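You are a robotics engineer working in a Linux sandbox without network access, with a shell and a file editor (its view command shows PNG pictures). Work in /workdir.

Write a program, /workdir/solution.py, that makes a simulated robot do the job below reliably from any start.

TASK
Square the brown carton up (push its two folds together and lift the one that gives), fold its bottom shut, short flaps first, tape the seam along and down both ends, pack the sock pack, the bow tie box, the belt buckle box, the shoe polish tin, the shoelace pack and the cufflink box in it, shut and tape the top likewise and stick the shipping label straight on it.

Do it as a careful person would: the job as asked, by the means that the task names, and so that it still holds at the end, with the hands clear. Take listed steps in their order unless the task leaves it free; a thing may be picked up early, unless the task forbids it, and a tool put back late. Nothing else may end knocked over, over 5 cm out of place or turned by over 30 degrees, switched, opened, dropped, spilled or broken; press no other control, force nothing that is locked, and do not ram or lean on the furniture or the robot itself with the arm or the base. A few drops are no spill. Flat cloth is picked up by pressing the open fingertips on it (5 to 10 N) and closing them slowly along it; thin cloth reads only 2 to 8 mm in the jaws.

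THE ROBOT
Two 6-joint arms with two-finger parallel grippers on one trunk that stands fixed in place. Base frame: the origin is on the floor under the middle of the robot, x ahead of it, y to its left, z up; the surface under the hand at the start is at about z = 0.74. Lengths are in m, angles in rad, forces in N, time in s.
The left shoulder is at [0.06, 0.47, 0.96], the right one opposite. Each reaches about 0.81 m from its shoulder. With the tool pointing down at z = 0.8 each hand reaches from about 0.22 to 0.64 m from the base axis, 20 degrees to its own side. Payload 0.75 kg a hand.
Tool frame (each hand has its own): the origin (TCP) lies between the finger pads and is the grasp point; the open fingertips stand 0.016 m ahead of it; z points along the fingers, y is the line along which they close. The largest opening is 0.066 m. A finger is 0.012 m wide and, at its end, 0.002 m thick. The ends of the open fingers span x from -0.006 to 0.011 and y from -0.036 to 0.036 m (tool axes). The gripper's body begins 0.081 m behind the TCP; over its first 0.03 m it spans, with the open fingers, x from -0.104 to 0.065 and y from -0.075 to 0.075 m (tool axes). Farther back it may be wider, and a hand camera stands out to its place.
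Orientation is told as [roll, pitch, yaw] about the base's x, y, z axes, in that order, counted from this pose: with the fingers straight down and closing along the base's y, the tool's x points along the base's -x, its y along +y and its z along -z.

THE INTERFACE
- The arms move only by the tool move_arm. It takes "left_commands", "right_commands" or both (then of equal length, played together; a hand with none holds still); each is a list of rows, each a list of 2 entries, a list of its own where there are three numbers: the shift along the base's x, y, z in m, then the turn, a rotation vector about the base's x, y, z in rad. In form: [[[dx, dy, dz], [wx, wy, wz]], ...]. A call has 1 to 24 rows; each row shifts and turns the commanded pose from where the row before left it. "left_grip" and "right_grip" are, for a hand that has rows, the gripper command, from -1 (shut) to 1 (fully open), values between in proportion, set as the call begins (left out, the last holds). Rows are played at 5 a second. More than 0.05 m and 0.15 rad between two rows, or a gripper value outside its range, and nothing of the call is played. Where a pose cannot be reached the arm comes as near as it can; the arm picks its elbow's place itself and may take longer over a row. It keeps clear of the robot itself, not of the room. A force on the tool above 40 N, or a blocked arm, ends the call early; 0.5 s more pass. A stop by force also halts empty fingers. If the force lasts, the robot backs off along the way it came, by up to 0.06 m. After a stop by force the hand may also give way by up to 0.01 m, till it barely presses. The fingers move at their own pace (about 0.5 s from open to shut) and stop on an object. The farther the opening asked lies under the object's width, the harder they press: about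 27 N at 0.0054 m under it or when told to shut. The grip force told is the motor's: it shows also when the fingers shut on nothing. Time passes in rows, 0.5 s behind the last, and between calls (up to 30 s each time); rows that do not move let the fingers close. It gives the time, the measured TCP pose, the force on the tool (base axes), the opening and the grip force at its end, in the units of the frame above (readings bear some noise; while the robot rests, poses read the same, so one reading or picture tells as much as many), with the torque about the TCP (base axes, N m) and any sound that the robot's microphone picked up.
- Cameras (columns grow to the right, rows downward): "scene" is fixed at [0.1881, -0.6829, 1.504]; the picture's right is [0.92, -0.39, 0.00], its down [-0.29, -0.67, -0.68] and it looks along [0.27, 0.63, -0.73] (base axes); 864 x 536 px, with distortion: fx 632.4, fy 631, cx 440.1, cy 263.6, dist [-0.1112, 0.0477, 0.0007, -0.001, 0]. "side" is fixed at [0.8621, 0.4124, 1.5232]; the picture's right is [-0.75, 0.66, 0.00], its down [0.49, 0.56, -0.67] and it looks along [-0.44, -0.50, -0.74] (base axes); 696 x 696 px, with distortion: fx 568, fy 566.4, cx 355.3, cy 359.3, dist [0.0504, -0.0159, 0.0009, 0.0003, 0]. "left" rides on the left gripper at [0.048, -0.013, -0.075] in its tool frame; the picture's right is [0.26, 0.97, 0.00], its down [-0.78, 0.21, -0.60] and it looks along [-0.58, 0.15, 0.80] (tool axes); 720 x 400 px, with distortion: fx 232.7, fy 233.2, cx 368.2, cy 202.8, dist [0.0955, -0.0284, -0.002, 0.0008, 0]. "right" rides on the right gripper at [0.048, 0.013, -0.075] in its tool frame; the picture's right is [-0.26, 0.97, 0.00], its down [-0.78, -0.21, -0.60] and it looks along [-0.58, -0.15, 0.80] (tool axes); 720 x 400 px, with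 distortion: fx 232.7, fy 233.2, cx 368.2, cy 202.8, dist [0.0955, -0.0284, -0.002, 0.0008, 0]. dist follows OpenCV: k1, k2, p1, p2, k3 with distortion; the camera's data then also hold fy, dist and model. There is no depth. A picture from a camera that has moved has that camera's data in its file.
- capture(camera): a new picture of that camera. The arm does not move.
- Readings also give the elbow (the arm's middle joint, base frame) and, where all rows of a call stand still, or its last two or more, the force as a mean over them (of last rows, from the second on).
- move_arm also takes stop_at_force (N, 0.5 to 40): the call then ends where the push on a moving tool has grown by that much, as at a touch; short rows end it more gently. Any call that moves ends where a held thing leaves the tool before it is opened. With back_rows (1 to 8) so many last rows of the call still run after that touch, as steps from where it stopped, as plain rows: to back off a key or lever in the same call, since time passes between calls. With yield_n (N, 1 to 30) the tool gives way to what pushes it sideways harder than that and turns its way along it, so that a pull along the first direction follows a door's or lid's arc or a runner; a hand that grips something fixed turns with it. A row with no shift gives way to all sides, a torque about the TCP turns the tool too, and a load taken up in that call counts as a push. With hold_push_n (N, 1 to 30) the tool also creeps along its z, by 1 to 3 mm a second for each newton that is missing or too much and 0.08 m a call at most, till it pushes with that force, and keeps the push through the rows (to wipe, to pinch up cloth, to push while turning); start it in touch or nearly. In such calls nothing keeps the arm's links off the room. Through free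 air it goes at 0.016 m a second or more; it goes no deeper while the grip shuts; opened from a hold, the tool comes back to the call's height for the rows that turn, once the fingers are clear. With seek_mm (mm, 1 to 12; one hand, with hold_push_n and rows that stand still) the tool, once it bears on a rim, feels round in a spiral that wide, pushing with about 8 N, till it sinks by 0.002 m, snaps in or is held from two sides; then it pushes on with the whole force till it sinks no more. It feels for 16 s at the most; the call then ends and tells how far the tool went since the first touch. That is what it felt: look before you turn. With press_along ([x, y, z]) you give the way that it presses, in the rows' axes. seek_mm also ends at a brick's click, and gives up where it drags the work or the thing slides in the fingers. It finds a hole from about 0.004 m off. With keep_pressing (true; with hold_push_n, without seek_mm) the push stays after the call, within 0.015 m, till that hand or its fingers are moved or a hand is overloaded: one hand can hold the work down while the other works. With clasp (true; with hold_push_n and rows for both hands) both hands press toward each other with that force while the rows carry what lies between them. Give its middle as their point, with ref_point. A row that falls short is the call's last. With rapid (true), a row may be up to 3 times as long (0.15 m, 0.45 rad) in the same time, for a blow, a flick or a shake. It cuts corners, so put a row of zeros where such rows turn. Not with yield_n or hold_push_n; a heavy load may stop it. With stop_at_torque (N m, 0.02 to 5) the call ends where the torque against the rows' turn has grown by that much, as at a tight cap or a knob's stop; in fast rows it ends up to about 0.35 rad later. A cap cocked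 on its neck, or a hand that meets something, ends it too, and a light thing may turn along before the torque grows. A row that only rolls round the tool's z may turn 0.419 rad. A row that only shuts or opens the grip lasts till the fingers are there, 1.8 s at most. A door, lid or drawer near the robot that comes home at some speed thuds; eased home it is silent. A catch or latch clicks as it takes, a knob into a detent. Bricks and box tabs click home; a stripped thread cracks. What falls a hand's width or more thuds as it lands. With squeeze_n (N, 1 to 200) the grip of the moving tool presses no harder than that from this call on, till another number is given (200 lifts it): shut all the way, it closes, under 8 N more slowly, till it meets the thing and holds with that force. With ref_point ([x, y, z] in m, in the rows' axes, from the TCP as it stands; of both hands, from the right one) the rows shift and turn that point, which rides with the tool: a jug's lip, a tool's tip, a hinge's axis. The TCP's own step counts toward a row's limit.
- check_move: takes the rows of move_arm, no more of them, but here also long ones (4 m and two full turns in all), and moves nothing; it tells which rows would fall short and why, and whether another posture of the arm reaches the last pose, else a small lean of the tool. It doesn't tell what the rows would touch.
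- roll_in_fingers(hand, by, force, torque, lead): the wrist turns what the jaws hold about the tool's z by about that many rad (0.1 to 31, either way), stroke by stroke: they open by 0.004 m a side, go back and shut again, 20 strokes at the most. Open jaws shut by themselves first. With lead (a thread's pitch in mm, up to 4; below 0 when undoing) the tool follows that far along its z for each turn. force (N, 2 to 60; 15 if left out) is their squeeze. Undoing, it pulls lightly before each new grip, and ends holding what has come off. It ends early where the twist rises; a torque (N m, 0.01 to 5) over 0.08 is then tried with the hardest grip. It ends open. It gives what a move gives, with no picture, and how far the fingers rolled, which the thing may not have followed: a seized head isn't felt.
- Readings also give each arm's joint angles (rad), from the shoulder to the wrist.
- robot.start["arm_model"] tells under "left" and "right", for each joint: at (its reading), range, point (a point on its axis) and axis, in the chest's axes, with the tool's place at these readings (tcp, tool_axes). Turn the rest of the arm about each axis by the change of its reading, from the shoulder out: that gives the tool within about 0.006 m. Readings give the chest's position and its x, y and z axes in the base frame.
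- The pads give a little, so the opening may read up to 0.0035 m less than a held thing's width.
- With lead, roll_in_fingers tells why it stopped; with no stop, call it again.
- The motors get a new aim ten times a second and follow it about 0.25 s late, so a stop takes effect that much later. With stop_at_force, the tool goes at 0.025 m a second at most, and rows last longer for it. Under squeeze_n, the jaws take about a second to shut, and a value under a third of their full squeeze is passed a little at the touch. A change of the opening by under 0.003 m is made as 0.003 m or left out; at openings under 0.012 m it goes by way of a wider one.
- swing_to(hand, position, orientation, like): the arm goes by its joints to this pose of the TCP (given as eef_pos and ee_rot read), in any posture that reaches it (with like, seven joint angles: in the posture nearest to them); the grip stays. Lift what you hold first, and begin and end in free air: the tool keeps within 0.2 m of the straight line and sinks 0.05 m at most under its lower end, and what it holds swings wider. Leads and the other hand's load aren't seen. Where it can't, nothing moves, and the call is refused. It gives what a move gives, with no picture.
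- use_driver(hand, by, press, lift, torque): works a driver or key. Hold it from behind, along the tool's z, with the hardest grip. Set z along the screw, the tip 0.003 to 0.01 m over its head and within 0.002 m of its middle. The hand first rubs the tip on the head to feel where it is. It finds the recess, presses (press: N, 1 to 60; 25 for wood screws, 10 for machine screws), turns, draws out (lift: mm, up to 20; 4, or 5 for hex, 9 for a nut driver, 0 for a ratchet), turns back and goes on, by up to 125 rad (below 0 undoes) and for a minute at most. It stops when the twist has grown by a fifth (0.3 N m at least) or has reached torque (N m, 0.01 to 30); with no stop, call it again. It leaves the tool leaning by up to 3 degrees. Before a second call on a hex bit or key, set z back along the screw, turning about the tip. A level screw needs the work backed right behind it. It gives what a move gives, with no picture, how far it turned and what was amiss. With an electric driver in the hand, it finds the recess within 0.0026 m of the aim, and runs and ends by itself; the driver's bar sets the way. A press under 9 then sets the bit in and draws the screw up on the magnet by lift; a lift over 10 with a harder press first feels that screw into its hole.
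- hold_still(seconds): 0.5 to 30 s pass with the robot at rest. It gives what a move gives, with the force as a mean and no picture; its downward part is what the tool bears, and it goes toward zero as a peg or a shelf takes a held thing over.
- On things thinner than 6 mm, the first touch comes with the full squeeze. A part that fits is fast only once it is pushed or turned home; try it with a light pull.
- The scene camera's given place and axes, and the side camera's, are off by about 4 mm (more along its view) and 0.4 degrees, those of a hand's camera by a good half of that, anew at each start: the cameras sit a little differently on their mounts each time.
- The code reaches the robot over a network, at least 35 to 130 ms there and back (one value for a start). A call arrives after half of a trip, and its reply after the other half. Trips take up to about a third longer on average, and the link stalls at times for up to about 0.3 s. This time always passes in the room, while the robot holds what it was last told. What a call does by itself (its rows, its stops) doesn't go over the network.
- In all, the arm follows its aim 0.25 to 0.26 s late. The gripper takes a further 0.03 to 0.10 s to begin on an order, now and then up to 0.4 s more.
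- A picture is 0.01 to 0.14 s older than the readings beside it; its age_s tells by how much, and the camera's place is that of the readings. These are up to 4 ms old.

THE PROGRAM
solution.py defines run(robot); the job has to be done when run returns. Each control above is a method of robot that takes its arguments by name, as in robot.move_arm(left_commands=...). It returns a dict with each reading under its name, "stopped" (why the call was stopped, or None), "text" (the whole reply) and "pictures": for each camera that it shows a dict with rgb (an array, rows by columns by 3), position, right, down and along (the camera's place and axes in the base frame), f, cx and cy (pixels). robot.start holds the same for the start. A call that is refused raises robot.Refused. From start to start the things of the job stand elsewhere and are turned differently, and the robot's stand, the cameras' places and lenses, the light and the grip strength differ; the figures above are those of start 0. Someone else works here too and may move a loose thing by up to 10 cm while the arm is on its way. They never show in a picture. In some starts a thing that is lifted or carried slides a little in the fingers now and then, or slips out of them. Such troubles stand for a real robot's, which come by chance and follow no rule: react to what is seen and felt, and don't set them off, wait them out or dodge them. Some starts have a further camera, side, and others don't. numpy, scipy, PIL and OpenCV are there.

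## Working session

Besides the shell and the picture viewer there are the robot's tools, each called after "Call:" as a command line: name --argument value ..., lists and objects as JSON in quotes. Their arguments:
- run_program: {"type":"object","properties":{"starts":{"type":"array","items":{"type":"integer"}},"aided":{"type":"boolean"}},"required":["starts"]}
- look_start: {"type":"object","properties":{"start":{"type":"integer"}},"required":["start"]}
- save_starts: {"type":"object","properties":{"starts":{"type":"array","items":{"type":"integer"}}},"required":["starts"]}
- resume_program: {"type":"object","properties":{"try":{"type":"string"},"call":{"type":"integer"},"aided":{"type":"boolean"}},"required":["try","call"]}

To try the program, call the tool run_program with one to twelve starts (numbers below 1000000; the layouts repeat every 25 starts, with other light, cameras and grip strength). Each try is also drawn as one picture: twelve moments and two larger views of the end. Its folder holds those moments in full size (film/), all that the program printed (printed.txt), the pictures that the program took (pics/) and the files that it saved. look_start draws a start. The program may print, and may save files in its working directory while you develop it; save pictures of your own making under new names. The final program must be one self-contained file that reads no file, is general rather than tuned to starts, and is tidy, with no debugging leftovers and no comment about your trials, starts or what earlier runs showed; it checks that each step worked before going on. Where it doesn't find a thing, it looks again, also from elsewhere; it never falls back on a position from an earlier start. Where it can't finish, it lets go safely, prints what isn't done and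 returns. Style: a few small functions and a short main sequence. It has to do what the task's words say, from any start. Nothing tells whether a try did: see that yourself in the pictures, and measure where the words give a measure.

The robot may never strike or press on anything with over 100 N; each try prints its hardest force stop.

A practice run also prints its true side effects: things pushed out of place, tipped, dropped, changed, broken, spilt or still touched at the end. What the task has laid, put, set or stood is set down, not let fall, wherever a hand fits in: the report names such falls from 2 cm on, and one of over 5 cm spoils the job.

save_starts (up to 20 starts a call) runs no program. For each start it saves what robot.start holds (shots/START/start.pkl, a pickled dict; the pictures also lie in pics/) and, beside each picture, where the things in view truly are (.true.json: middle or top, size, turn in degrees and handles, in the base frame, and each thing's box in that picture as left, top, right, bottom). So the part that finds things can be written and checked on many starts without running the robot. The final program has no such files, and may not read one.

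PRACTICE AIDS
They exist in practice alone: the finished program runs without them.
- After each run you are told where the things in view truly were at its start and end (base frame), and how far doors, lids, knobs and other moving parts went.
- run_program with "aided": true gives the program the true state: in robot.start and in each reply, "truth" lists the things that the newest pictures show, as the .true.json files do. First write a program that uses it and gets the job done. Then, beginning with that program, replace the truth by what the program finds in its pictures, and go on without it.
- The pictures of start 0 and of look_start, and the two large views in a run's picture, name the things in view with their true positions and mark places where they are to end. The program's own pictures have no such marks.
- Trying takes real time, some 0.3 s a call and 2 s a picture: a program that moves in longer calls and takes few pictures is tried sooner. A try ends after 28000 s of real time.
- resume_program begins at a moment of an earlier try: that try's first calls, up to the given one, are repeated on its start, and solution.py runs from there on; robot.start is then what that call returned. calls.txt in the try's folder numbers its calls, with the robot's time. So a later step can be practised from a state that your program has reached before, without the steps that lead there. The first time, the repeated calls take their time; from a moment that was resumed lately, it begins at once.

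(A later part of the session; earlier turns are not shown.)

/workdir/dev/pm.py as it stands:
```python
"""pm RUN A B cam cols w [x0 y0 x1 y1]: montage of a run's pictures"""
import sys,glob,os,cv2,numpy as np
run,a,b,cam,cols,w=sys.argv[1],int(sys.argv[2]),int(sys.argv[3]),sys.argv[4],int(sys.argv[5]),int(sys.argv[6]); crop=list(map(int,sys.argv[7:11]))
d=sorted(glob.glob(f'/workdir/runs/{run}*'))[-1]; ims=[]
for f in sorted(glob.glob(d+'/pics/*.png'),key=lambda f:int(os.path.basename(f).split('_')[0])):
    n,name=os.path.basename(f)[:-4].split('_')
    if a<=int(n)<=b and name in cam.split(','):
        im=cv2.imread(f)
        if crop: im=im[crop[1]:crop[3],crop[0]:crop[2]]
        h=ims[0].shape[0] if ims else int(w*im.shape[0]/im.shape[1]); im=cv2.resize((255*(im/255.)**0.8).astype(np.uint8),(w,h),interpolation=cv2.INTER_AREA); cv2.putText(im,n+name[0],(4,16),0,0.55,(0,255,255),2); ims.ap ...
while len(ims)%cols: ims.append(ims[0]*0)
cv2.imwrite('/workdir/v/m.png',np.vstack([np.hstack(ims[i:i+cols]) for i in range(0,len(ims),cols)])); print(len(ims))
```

View /workdir/v/m.png

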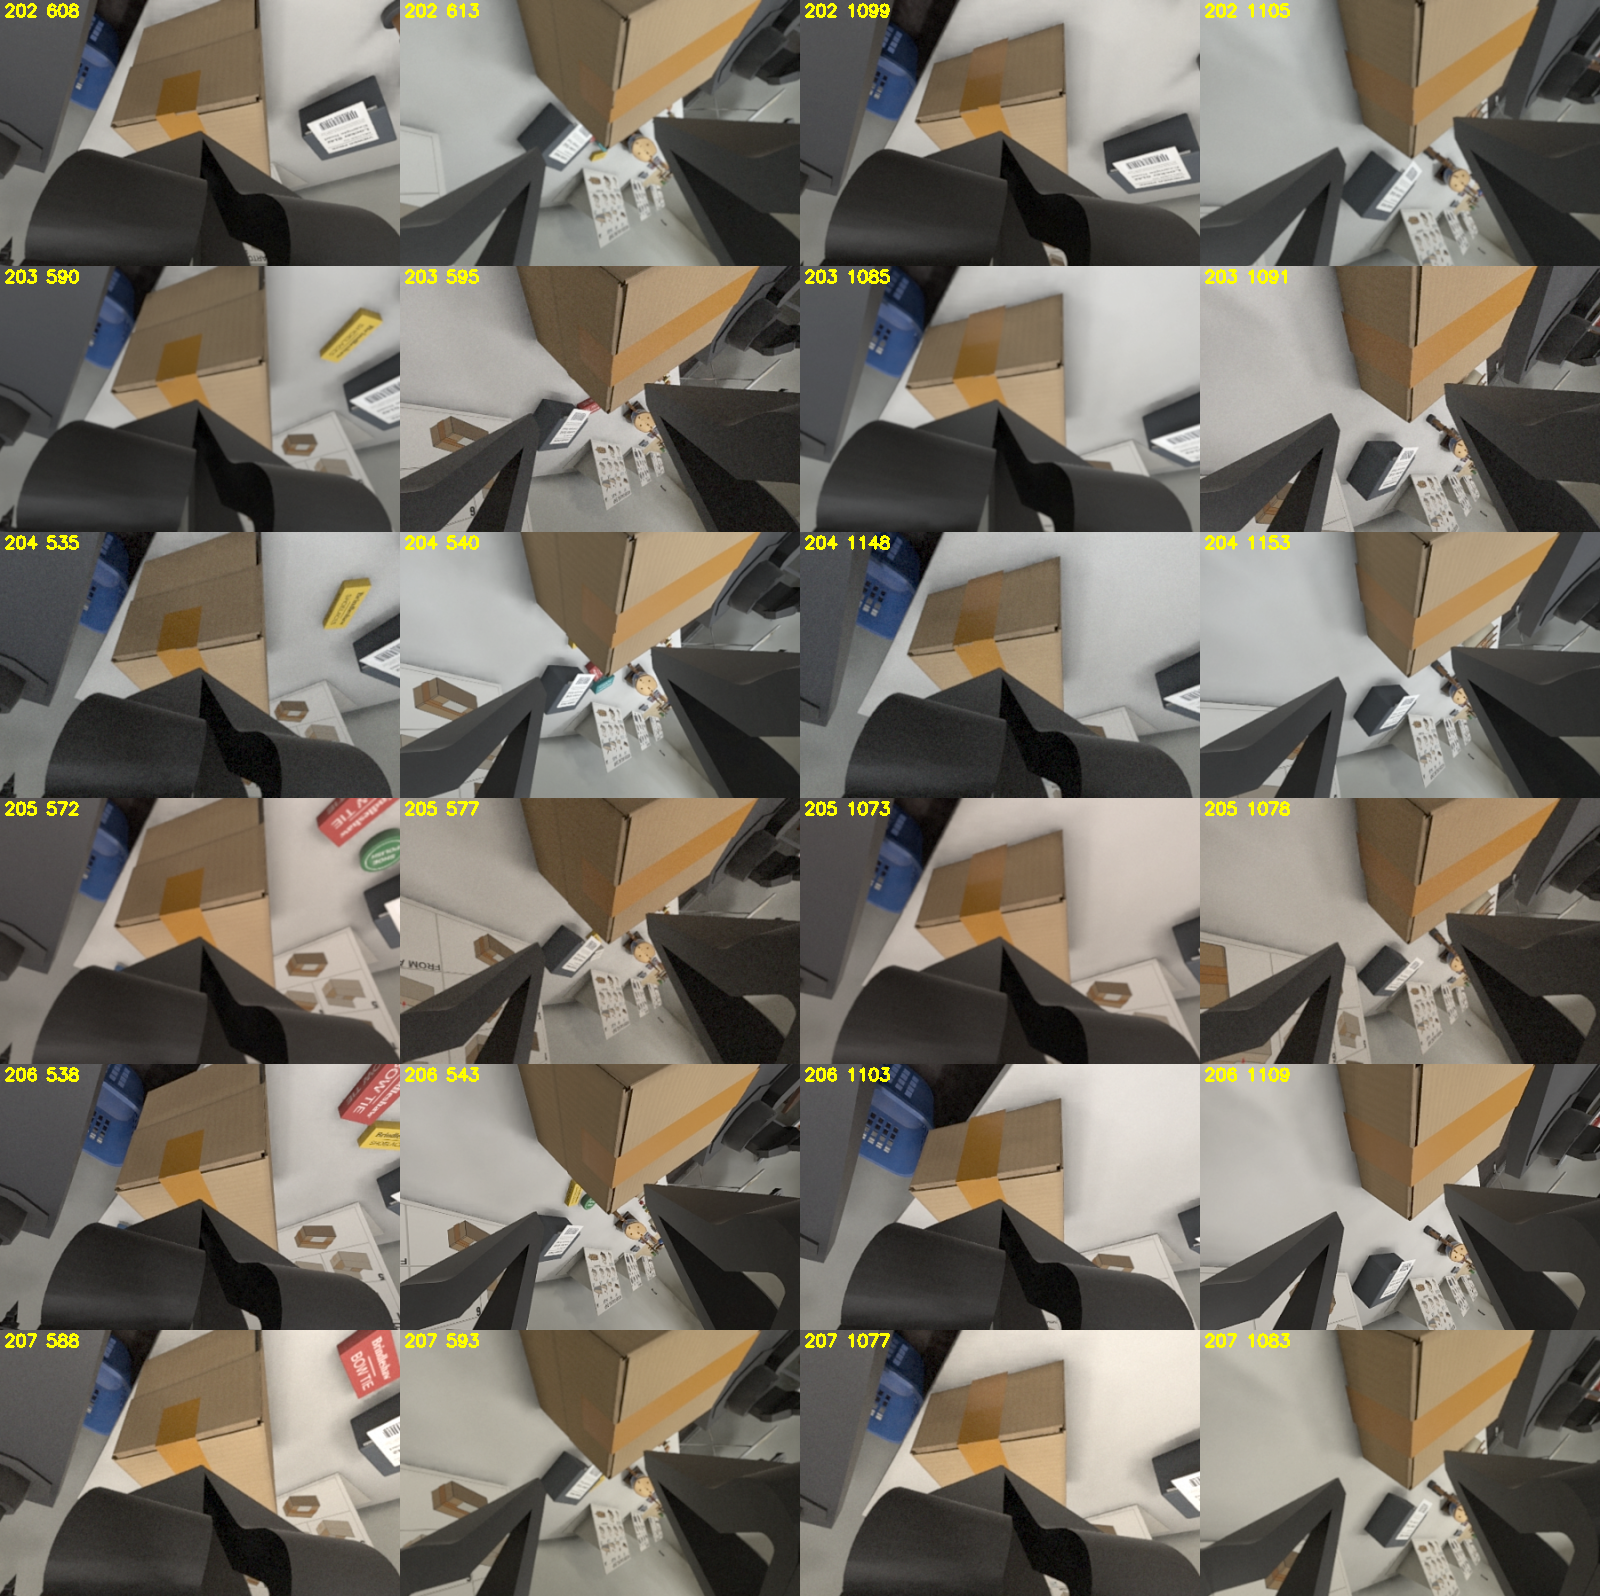

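View /workdir/v/m2.png

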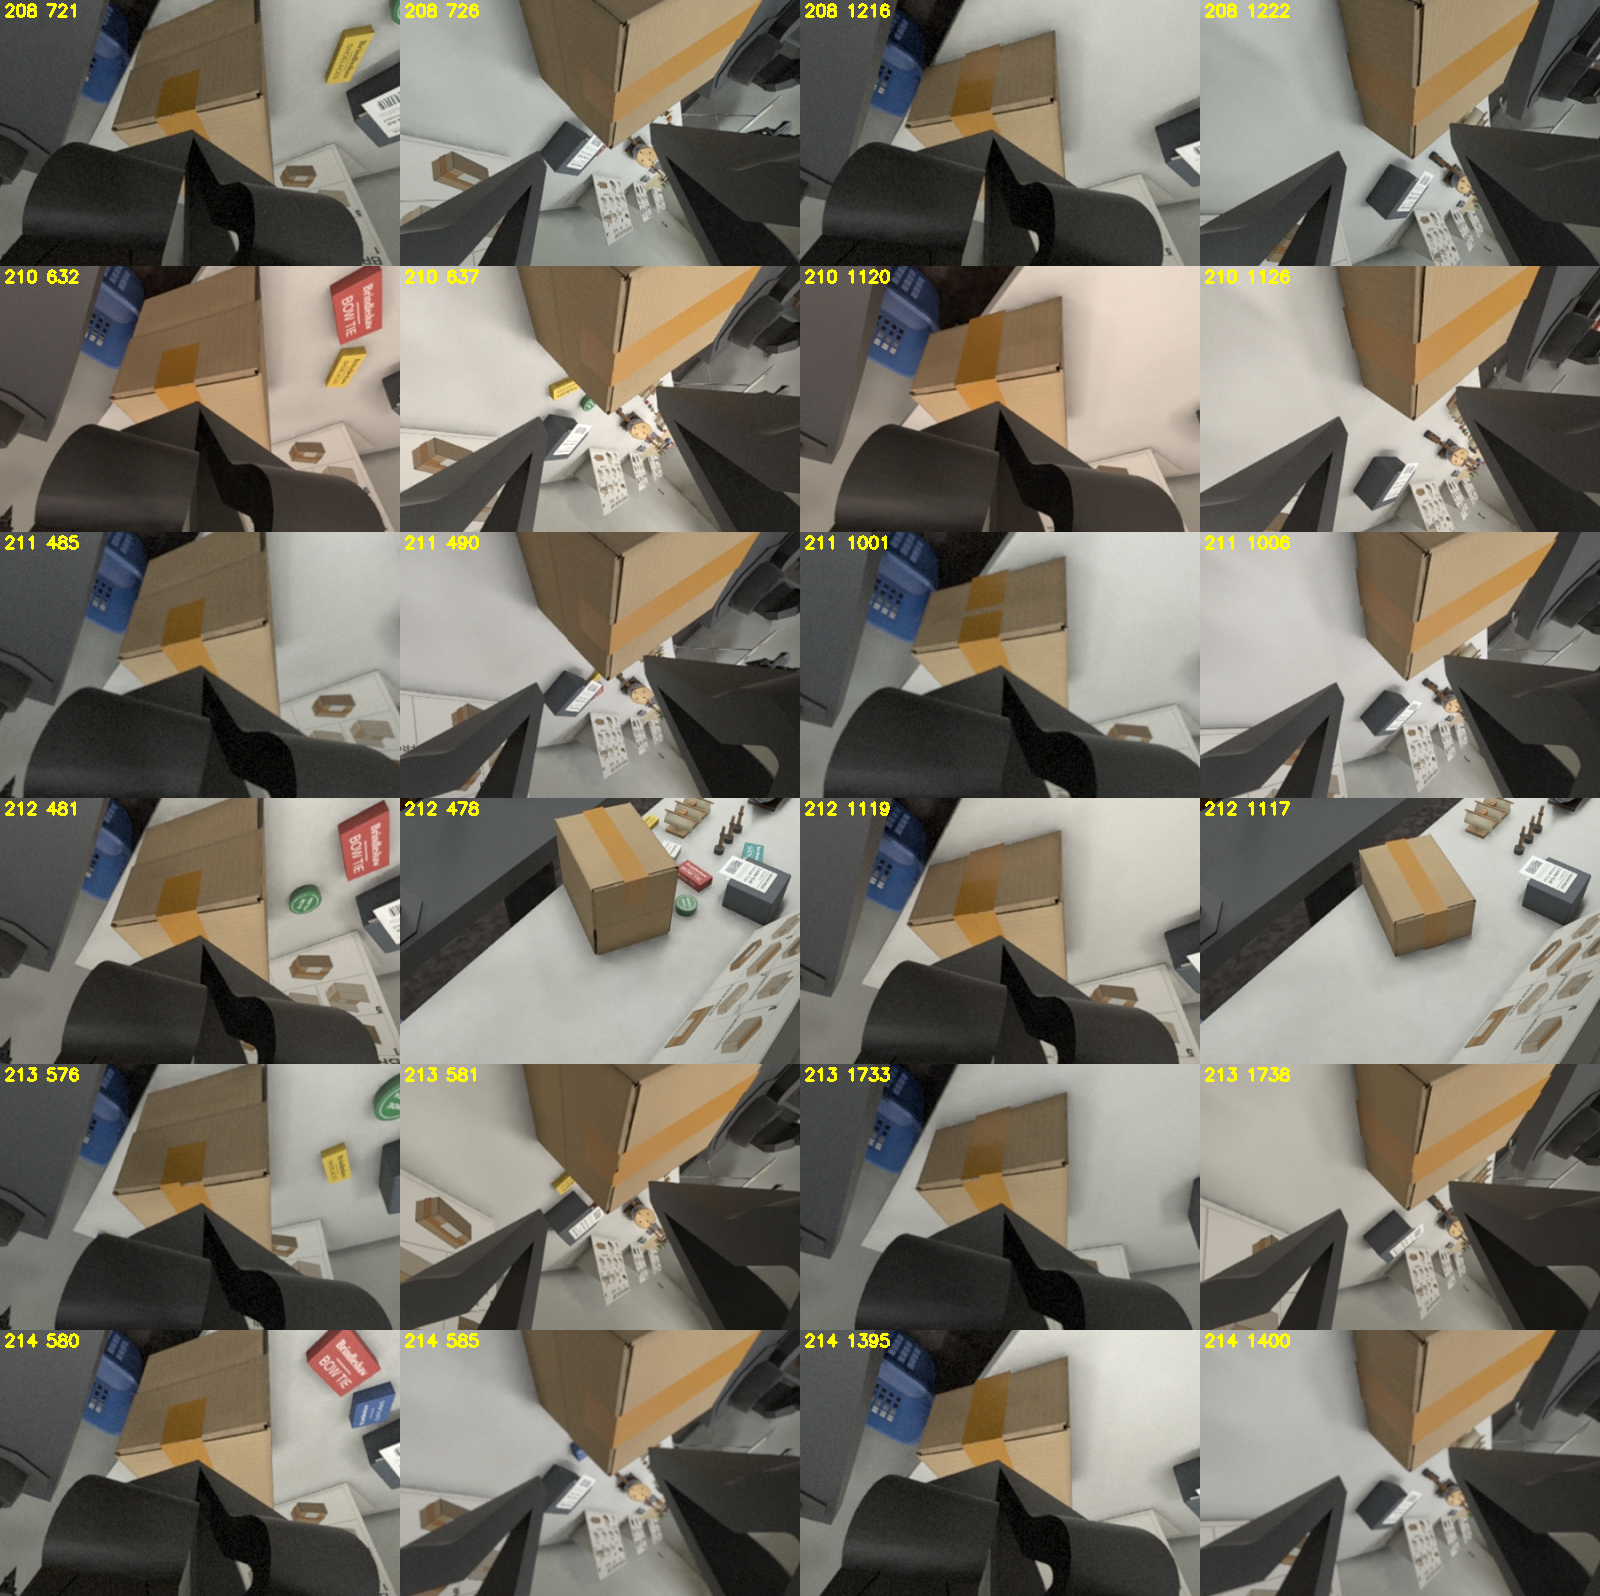

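```bash
cd /workdir; python3 dev/pm.py 096_start214 978 1310 scene,left,right 8 200; cp v/m.png v/m2.png;  python3 dev/pm.py 096_start213 799 1080 scene 6 270 250 100 620 480
```

```text
64
24
```

View /workdir/v/m.png

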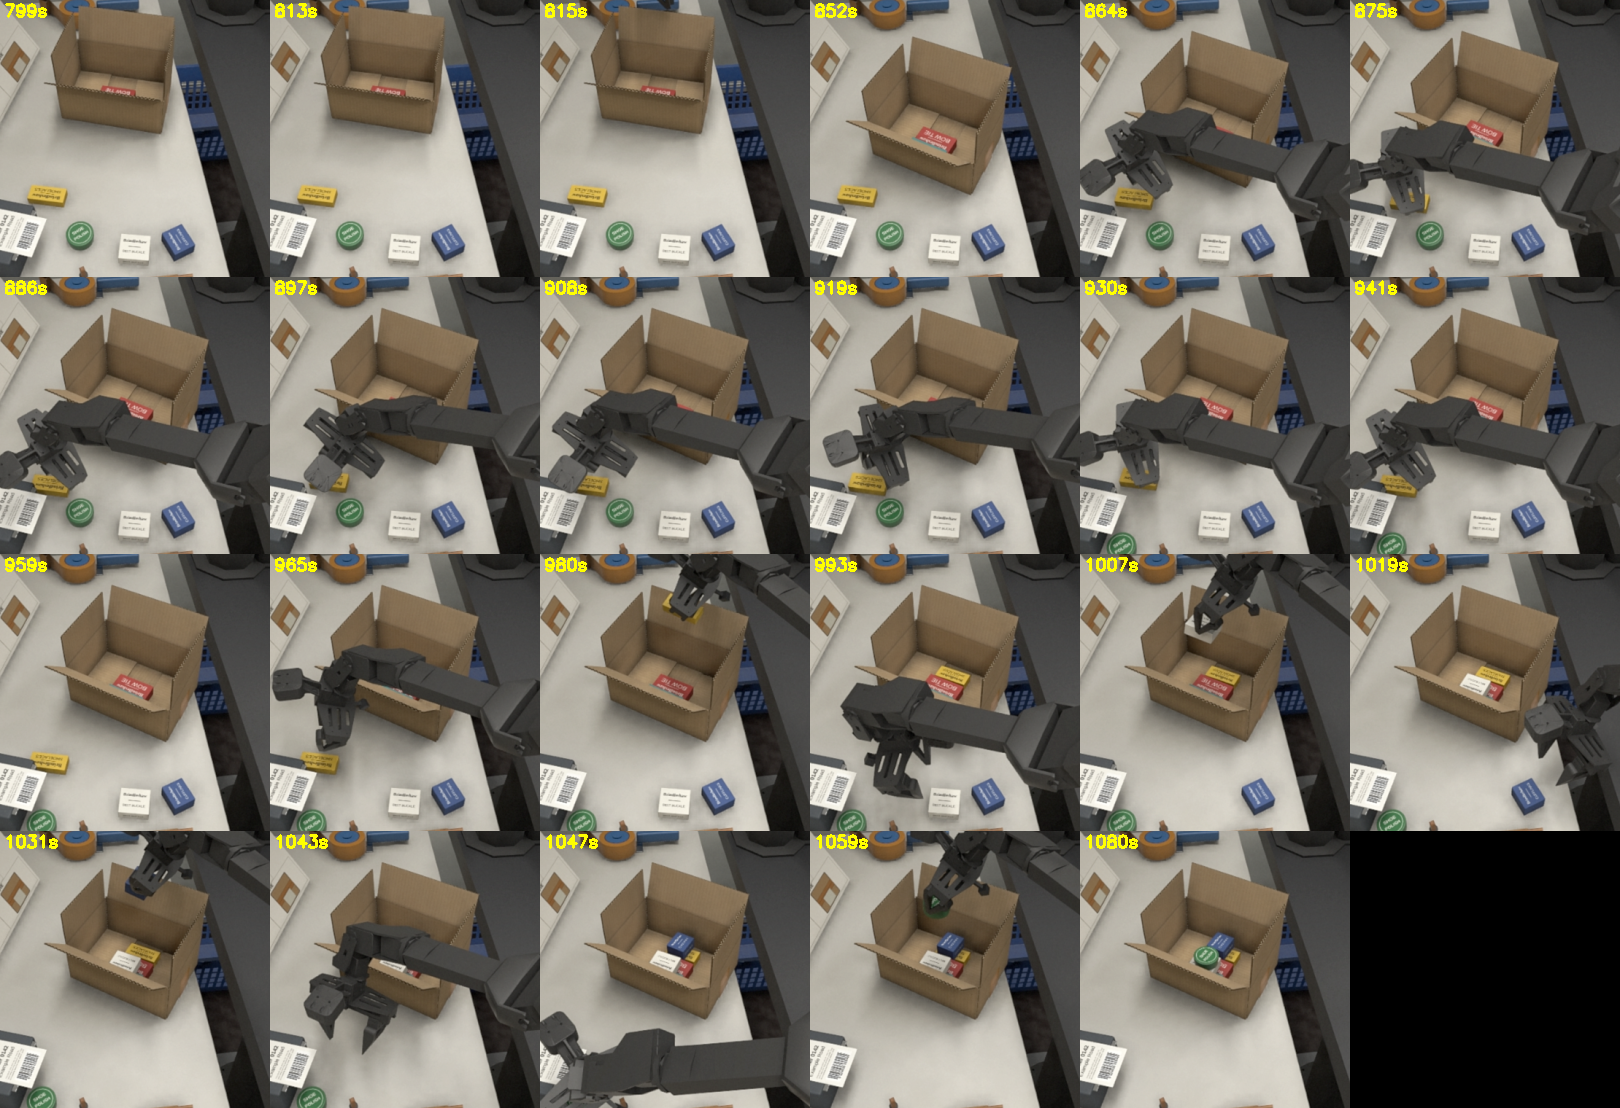

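View /workdir/v/m2.png

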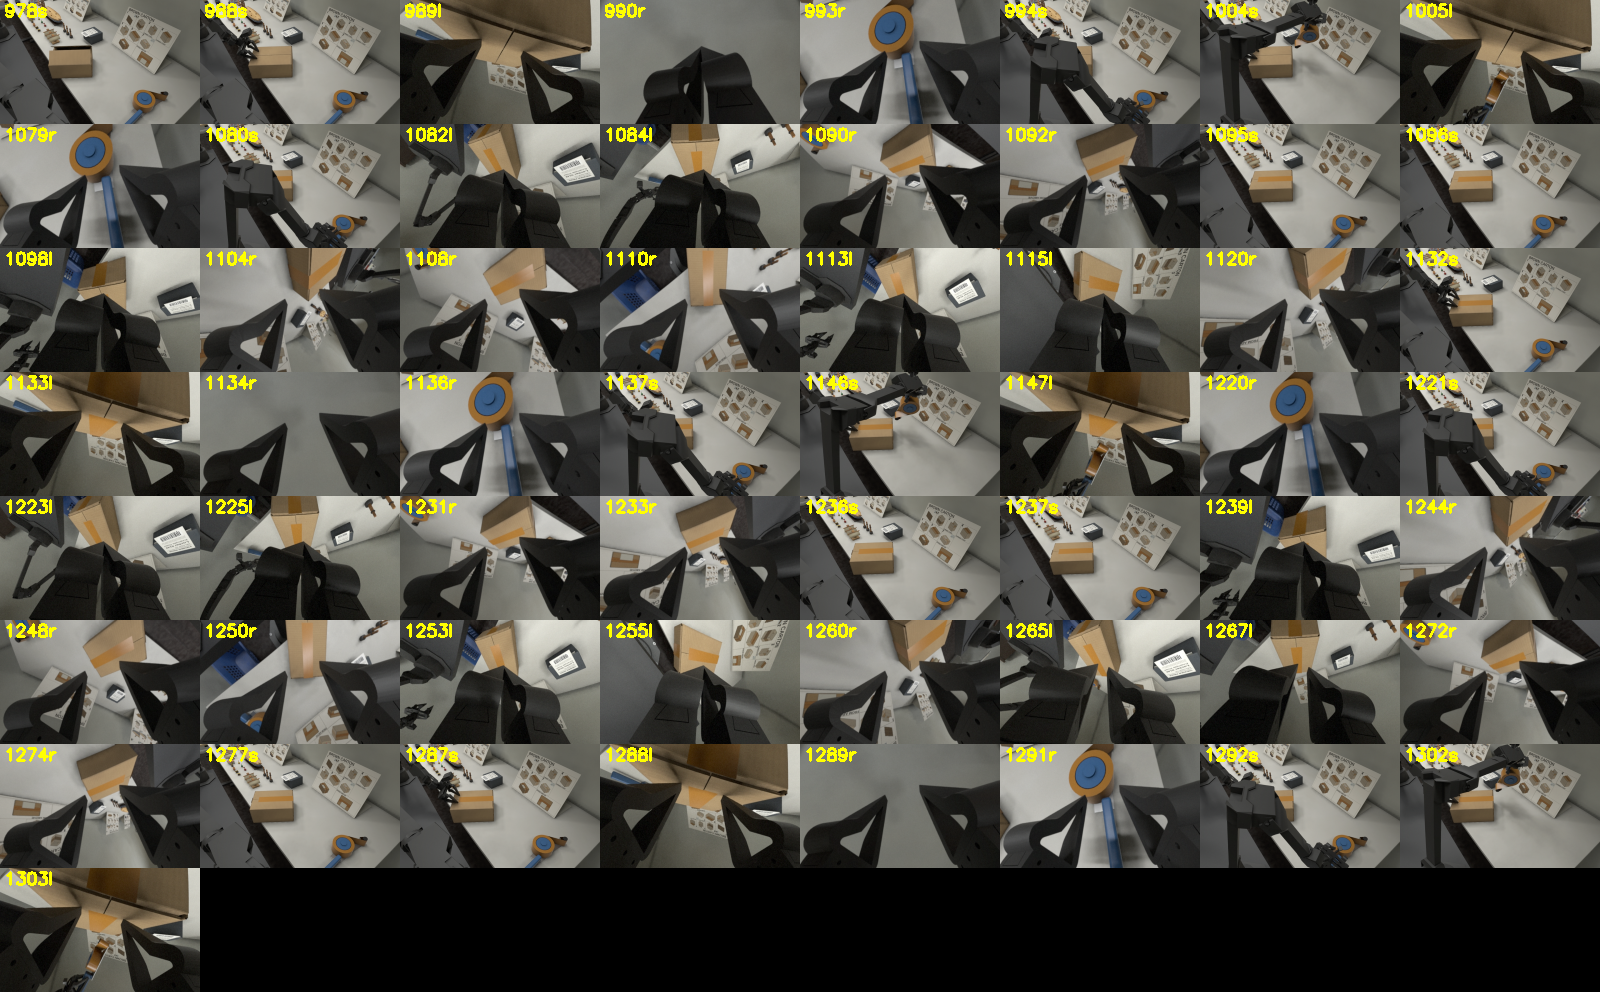

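```bash
cd /workdir; python3 - <<'E'
import cv2,numpy as np
d='runs/096_start214/pics/'
ims=[(255*(cv2.imread(d+f+'.png')/255.)**0.7).astype(np.uint8) for f in ('1098_left','1104_right','1239_left','1244_right','1395_left','1133_left')]
cv2.imwrite('v/m.png',np.vstack([np.hstack(ims[i:i+2]) for i in (0,2,4)]))
E
sed -n 970,1050p runs/096_start214/calls.txt | awk '{printf "%s:%s:%s ",$1,$2,substr($4,1,1)}'
```

```text
970:1912.1:m 971:1913.0:m 972:1914.0:m 973:1914.8:m 974:1915.7:m 975:1916.5:m 976:1917.3:m 977:1918.1:m 978:1918.9:m 979:1919.7:m 980:1920.5:m 981:1921.3:m 982:1922.1:m 983:1923.0:m 984:1923.8:m 985:1924.6:m 986:1925.4:m 987:1926.5:m 988:1927.5:m 989:1928.5:m 990:1929.5:m 991:1930.5:m 992:1931.5:m 993:1932.5:m 994:1933.5:m 995:1935.2:m 996:1938.2:m 997:1943.0:m 998:1944.3:m 999:1945.9:m 1000:1947.5:m 1001:1949.1:m 1002:1950.7:m 1003:1952.3:m 1004:1954.3:m 1005:1959.8:m 1006:1964.5:m 1007:1965.5:m 1008:1966.5:m 1009:1967.3:m 1010:1968.1:m 1011:1969.0:m 1012:1969.8:m 1013:1970.8:m 1014:1971.7:m 1015:1972.5:m 1016:1973.3:m 1017:1974.1:m 1018:1974.9:m 1019:1975.7:m 1020:1976.5:m 1021:1977.9:m 1022:1978.7:m 1023:1981.1:m 1024:1982.7:m 1025:1988.2:m 1026:1992.8:m 1027:1998.1:m 1028:2002.7:m 1029:2008.1:m 1030:2009.3:m 1031:2010.3:m 1032:2012.5:m 1033:2013.4:m 1034:2015.7:m 1035:2017.4:m 1036:2017.5:c 1037:2017.6:c 1038:2023.3:m 1039:2023.4:c 1040:2027.2:m 1041:2027.3:c 1042:2032.9:m 1043:2034.1:m 1044:2036.5:m 1045:2041.9:m 1046:2044.3:m 1047:2044.4:c 1048:2049.2:m 1049:2049.3:c 1050:2054.8:m 
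```

View /workdir/v/m.png

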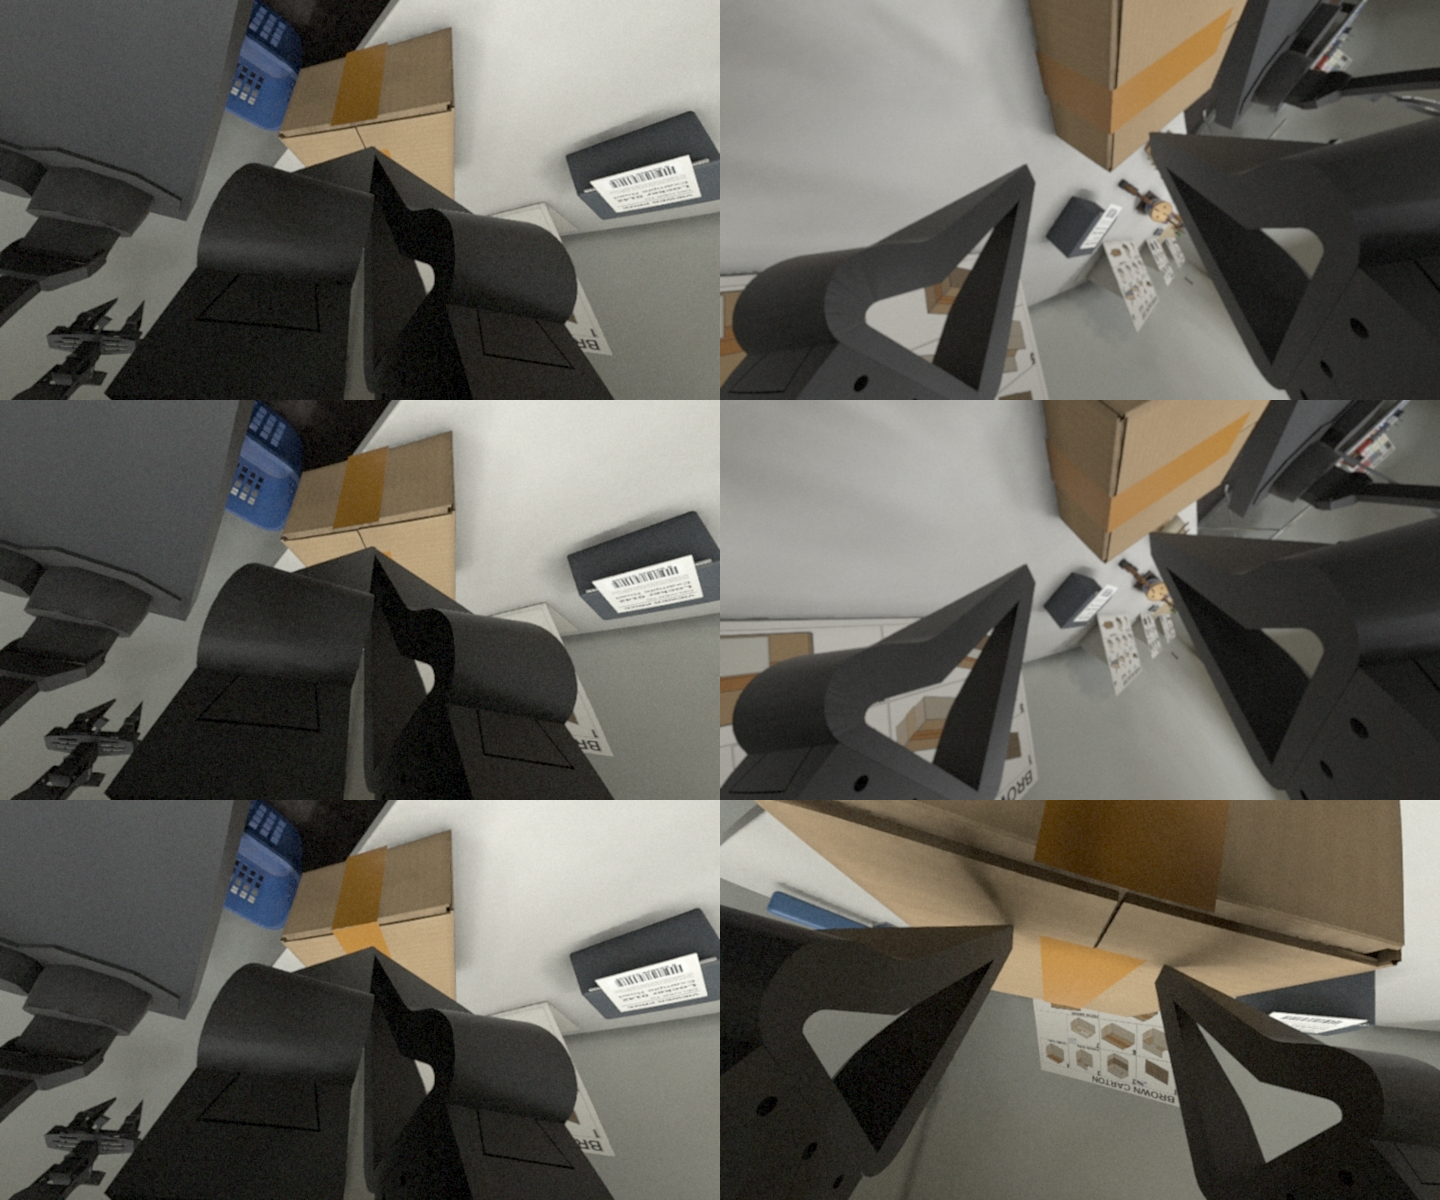

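```bash
cd /workdir; cp solution.py final_096.py; cp -r src src_096; cat mk; cat dev/h.py; cat sm; ./mk; wc -l solution.py
```

```text
#!/bin/bash
# mk [STOP] [RUN STEP]: dev build; EXP=file appends an experiment
cd /workdir; R=None; [ -n "$2" ] && R="('$2',$3)"
{ cat src/*.py; echo "RESUME=$R; STOP=${1:-99}; SNAP='$SNAP'"; cat dev/h.py $EXP; } > solution.py; python3 -m py_compile solution.py
# ---- dev harness
import sys, os, pickle, json, glob, time, traceback
LOG=open('log.txt','w'); np.set_printoptions(precision=3,suppress=True,linewidth=220); deg=np.degrees
def log(*a): print(*a,file=LOG); LOG.flush()
TRUTH={}; FRESH={}; COUNT=[0]; _call=Rig.call
def _logged(s,name,**kw):
    try: r=_call(s,name,**kw)
    except s.robot.Refused as e: COUNT[0]+=1; log(COUNT[0],'!! refused',name,str(e)[:150]); raise
    COUNT[0]+=1
    for t in r.get('truth',[]): TRUTH[t['name']]=t; FRESH[t['name']]=COUNT[0]
    for h,a in s.arms.items():
        if h+'_commands' in kw or kw.get('hand')==h:
            q=a.read(r); p,M=a.pose(q); p0,M0=a.pose()
            log(COUNT[0],name[0],h[0],'at',p,'err',np.round((p-p0)*1000).astype(int),'rot',np.round(turn_of(M@M0.T)*1000).astype(int),'push',np.round(a.push,1),'w',r[h+'_width'],'q',np.round(q,2),'F',r[h+'_force'])
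    extra=[l for l in r['text'].split('\n') if l and not l.startswith(('left_','right_','chest','clock','left joints allow','right joints allow','stops so far'))]
    if extra==['heard: rip']: log('   rip')
    elif extra: log('   !!',COUNT[0],str(extra)[:200])
    return r
Rig.call=_logged
def now(n): return TRUTH[n] if n in TRUTH and COUNT[0]-FRESH[n]<25 else None
def true_box():
    f=lambda *ns:' '.join(('%.0f'%now('brown carton '+n)['now'] if now('brown carton '+n) else '.') for n in ns); c=now('brown carton'); W=('front','left','back','right')
    return f"{c and (c['centre'],c['yaw'],c['tilt'])} wall {f('right wall')} bot {f(*[w+' bottom flap' for w in W])} top {f(*[w+' top flap' for w in W])}"
def watch(name,after,owner=None):
    f=getattr(owner,name) if owner else globals().get(name)
    if f is None: return
    def g(*a,**k):
        t=time.process_time(); out=f(*a,**k)
        try: after(out,time.process_time()-t,*a,**k)
        except Exception as e: log('## watch failed',name,repr(e))
        return out
    setattr(owner,name,g) if owner else globals().__setitem__(name,g)
SHARE=[0]
watch('fit_outline',lambda out,t,*a:SHARE.__setitem__(0,out[1]))
def box_error(box):
    c=now('brown carton')
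    if not c: return ''
    m=min((b[0] for b in box.boards()[::6]),key=lambda m:norm(m-c['centre'])); return f"ERR {np.round((m-c['centre'])*1000).astype(int)} {wrap(deg(box.place[2])-c['yaw']-90,180):.1f}"
watch('find',lambda out,t,box,views,*a:log('##',COUNT[0],'box',int(out),'U' if box.upright else 'L',f'{SHARE[0]:.2f} {t:.0f}s',box.place[:2],f'{deg(box.place[2]):.1f} c{deg(box.corner):.0f}',np.round(box.flaps).astype(int),box_error(box),'|',true_box()),Carton)
watch('calibrate',lambda out,t,rig,box,views:log('##',COUNT[0],'cal',out,f'{SHARE[0]:.2f} {t:.0f}s n={len(views)}',box.place,box_error(box),'\n',*[f'{np.round(e*1000).astype(int)}\n' for e in (rig.left.errors,rig.right.errors,rig.scene_errors)]))
if os.path.exists('/workdir/dev/h2.py'): exec(open('/workdir/dev/h2.py').read())
class Pickler(pickle.Pickler):
    def persistent_id(s,o):
        if isinstance(o,type) and o.__name__ in globals() and globals()[o.__name__] is o and o.__name__!='Rotation': return o.__name__
class Unpickler(pickle.Unpickler):
    def persistent_load(s,n): return globals()[n]
def checkpoint(job,k):
    rig=job.rig; robot,reply=rig.robot,rig.reply; rig.robot=None; rig.reply={a:b for a,b in reply.items() if a!='pictures'}; views=job.__dict__.pop('views',None)
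    with open(f'ck_{k}.pkl','wb') as f: Pickler(f).dump((COUNT[0],job,TRUTH,FRESH))
    rig.robot,rig.reply=robot,reply
def restore(run,k):
    with open(sorted(glob.glob(f'/workdir/runs/{run}*/ck_{k}.pkl'))[0],'rb') as f: COUNT[0],job,T,F=Unpickler(f).load()
    TRUTH.update(T); FRESH.update(F)
    job.rig.heard=''
    if not hasattr(job.rig,'greys'): job.rig.greys={n:table_grey(cv2.imread(glob.glob(f'/workdir/runs/{run}*/pics/000_{n}.png')[0])[:,:,::-1].copy()) for n in ('scene',*SIDE)}
    for g in job.goods: g.__dict__.update({k:v for n in shopping_list() if n.name==g.name for k,v in n.__dict__.items()})
    return job
_shoot=Rig.shoot; SHOTS=[]
def _kept(s,name):
    r=s.robot.capture(camera=name); COUNT[0]+=1; log(COUNT[0],'capture',name); c=r['pictures'][name]
    for t in r.get('truth',[]): TRUTH[t['name']]=t; FRESH[t['name']]=COUNT[0]
    with open('shots.pkl','ab') as f: pickle.dump((COUNT[0],name,{k:w for k,w in s.reply.items() if k not in('pictures','text','truth')},{k:w for k,w in c.items() if k!='rgb'},int(c['rgb'][::7,::7].sum()),r.get('truth',[])),f)
    return View(s,name,c)
Rig.shoot=_kept
_play=Rig.play
def _snapped(s,**paths):
    out=_play(s,**paths); f=sys._getframe(1); names=[]
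    while f: names.append(f.f_code.co_name); f=f.f_back
    if SNAP and SNAP.split(':')[0] in names and not {'travel','look_at_box','look_for'}&set(names):
        for cam in (SNAP.split(':')[1:] or ['scene']): s.shoot(cam)
        log('#t',COUNT[0],true_box())
    return out
Rig.play=_snapped
def run(robot):
    first=0
    if RESUME: job=restore(*RESUME); job.rig.robot=robot; first=RESUME[1]
    else: job=Job(robot)
    t0=time.time()
    for k in range(first,min(len(STEPS),STOP)):
        name,step=STEPS[k]; checkpoint(job,k); log('## STEP',k,name,'at call',COUNT[0],f'{time.time()-t0:.0f}s')
        try: do(job,step)
        except Exception as e:
            log('## FAILED',k,name,repr(e),'\n',''.join(traceback.format_exc().splitlines(True)[-14:])); print('FAILED',k,name,repr(e)); checkpoint(job,'fail')
            if 'dry' in os.getcwd(): raise
            for n in ('scene','left','right'): job.rig.shoot(n)
            withdraw(job); return
    checkpoint(job,k+1); STOP>50 and withdraw(job); log('## END at call',COUNT[0],f'{time.time()-t0:.0f}s'); print('done',k)
#!/bin/bash
# sm RUN: terse summary per try
cd /workdir; for d in runs/$1*; do echo "== $d G=$(python3 - <<P
import pickle
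f=open('$d/shots.pkl','rb'); g=0
try:
    while 1: r=pickle.load(f)[2]; g=max(g,r['right_grip_force'])
except EOFError: print(g)
P
)"; python3 - $d/log.txt <<'P'
import sys,re
out=[]
for l in open(sys.argv[1]):
    l=l.rstrip()
    if m:=re.match(r'## STEP (\d+).* at call (\d+)',l): out.append(f'[{m[1]}@{m[2]}]')
    elif m:=re.match(r'## TROUBLE (\d+) \w+\((.*)\) (.*)',l): out.append(f'\n  T{m[1]} {m[2][:60]} {">".join(x for x in m[3].split(">") if x not in ("do","g","run"))[-50:]}\n ')
    elif m:=re.match(r'## (\d+) (gives|fold|roll_up|roll_down|hold_down|set_down|is_packed) False',l): out.append(f'{m[2]}!{m[1]}')
    elif m:=re.match(r'## (\d+) (moved|pass_over|free_up|slide|put_aside) True',l): out.append(m[2][:2].upper())
    elif m:=re.match(r'## (\d+) (tape_gaps) (\d+)',l): out.append('g'+m[3])
    elif m:=re.match(r'## (\d+) label_skew (\S{1,4})',l): out.append('skew'+m[2])
    elif m:=re.match(r'## (\d+) seat \[ ?(\S{4})',l): out.append('seat'+m[2])
    elif m:=re.match(r'## (\d+) (.*) False \d\.\d\d',l): out.append(f'lost:{m[2][:5]}{m[1]}')
    elif m:=re.match(r'\s+!! (\d+) (.*)',l):
        for k,n in (('40 N','F40'),('blocked','blk'),('left the tool','slip'),('robot.s body','body'),('out of reach','oor'),('thud','thud'),('leant','leant'),('snap','snap')):
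            if re.search(k,m[2]): out.append(n+(m[1] if n!='snap' else '')); break
    elif 'refused' in l: out.append('ref')
s=' '+' '.join(out); s=re.sub(r'( ref)+',' ref',s); print(s[:1100])
P
done
1365 solution.py
```

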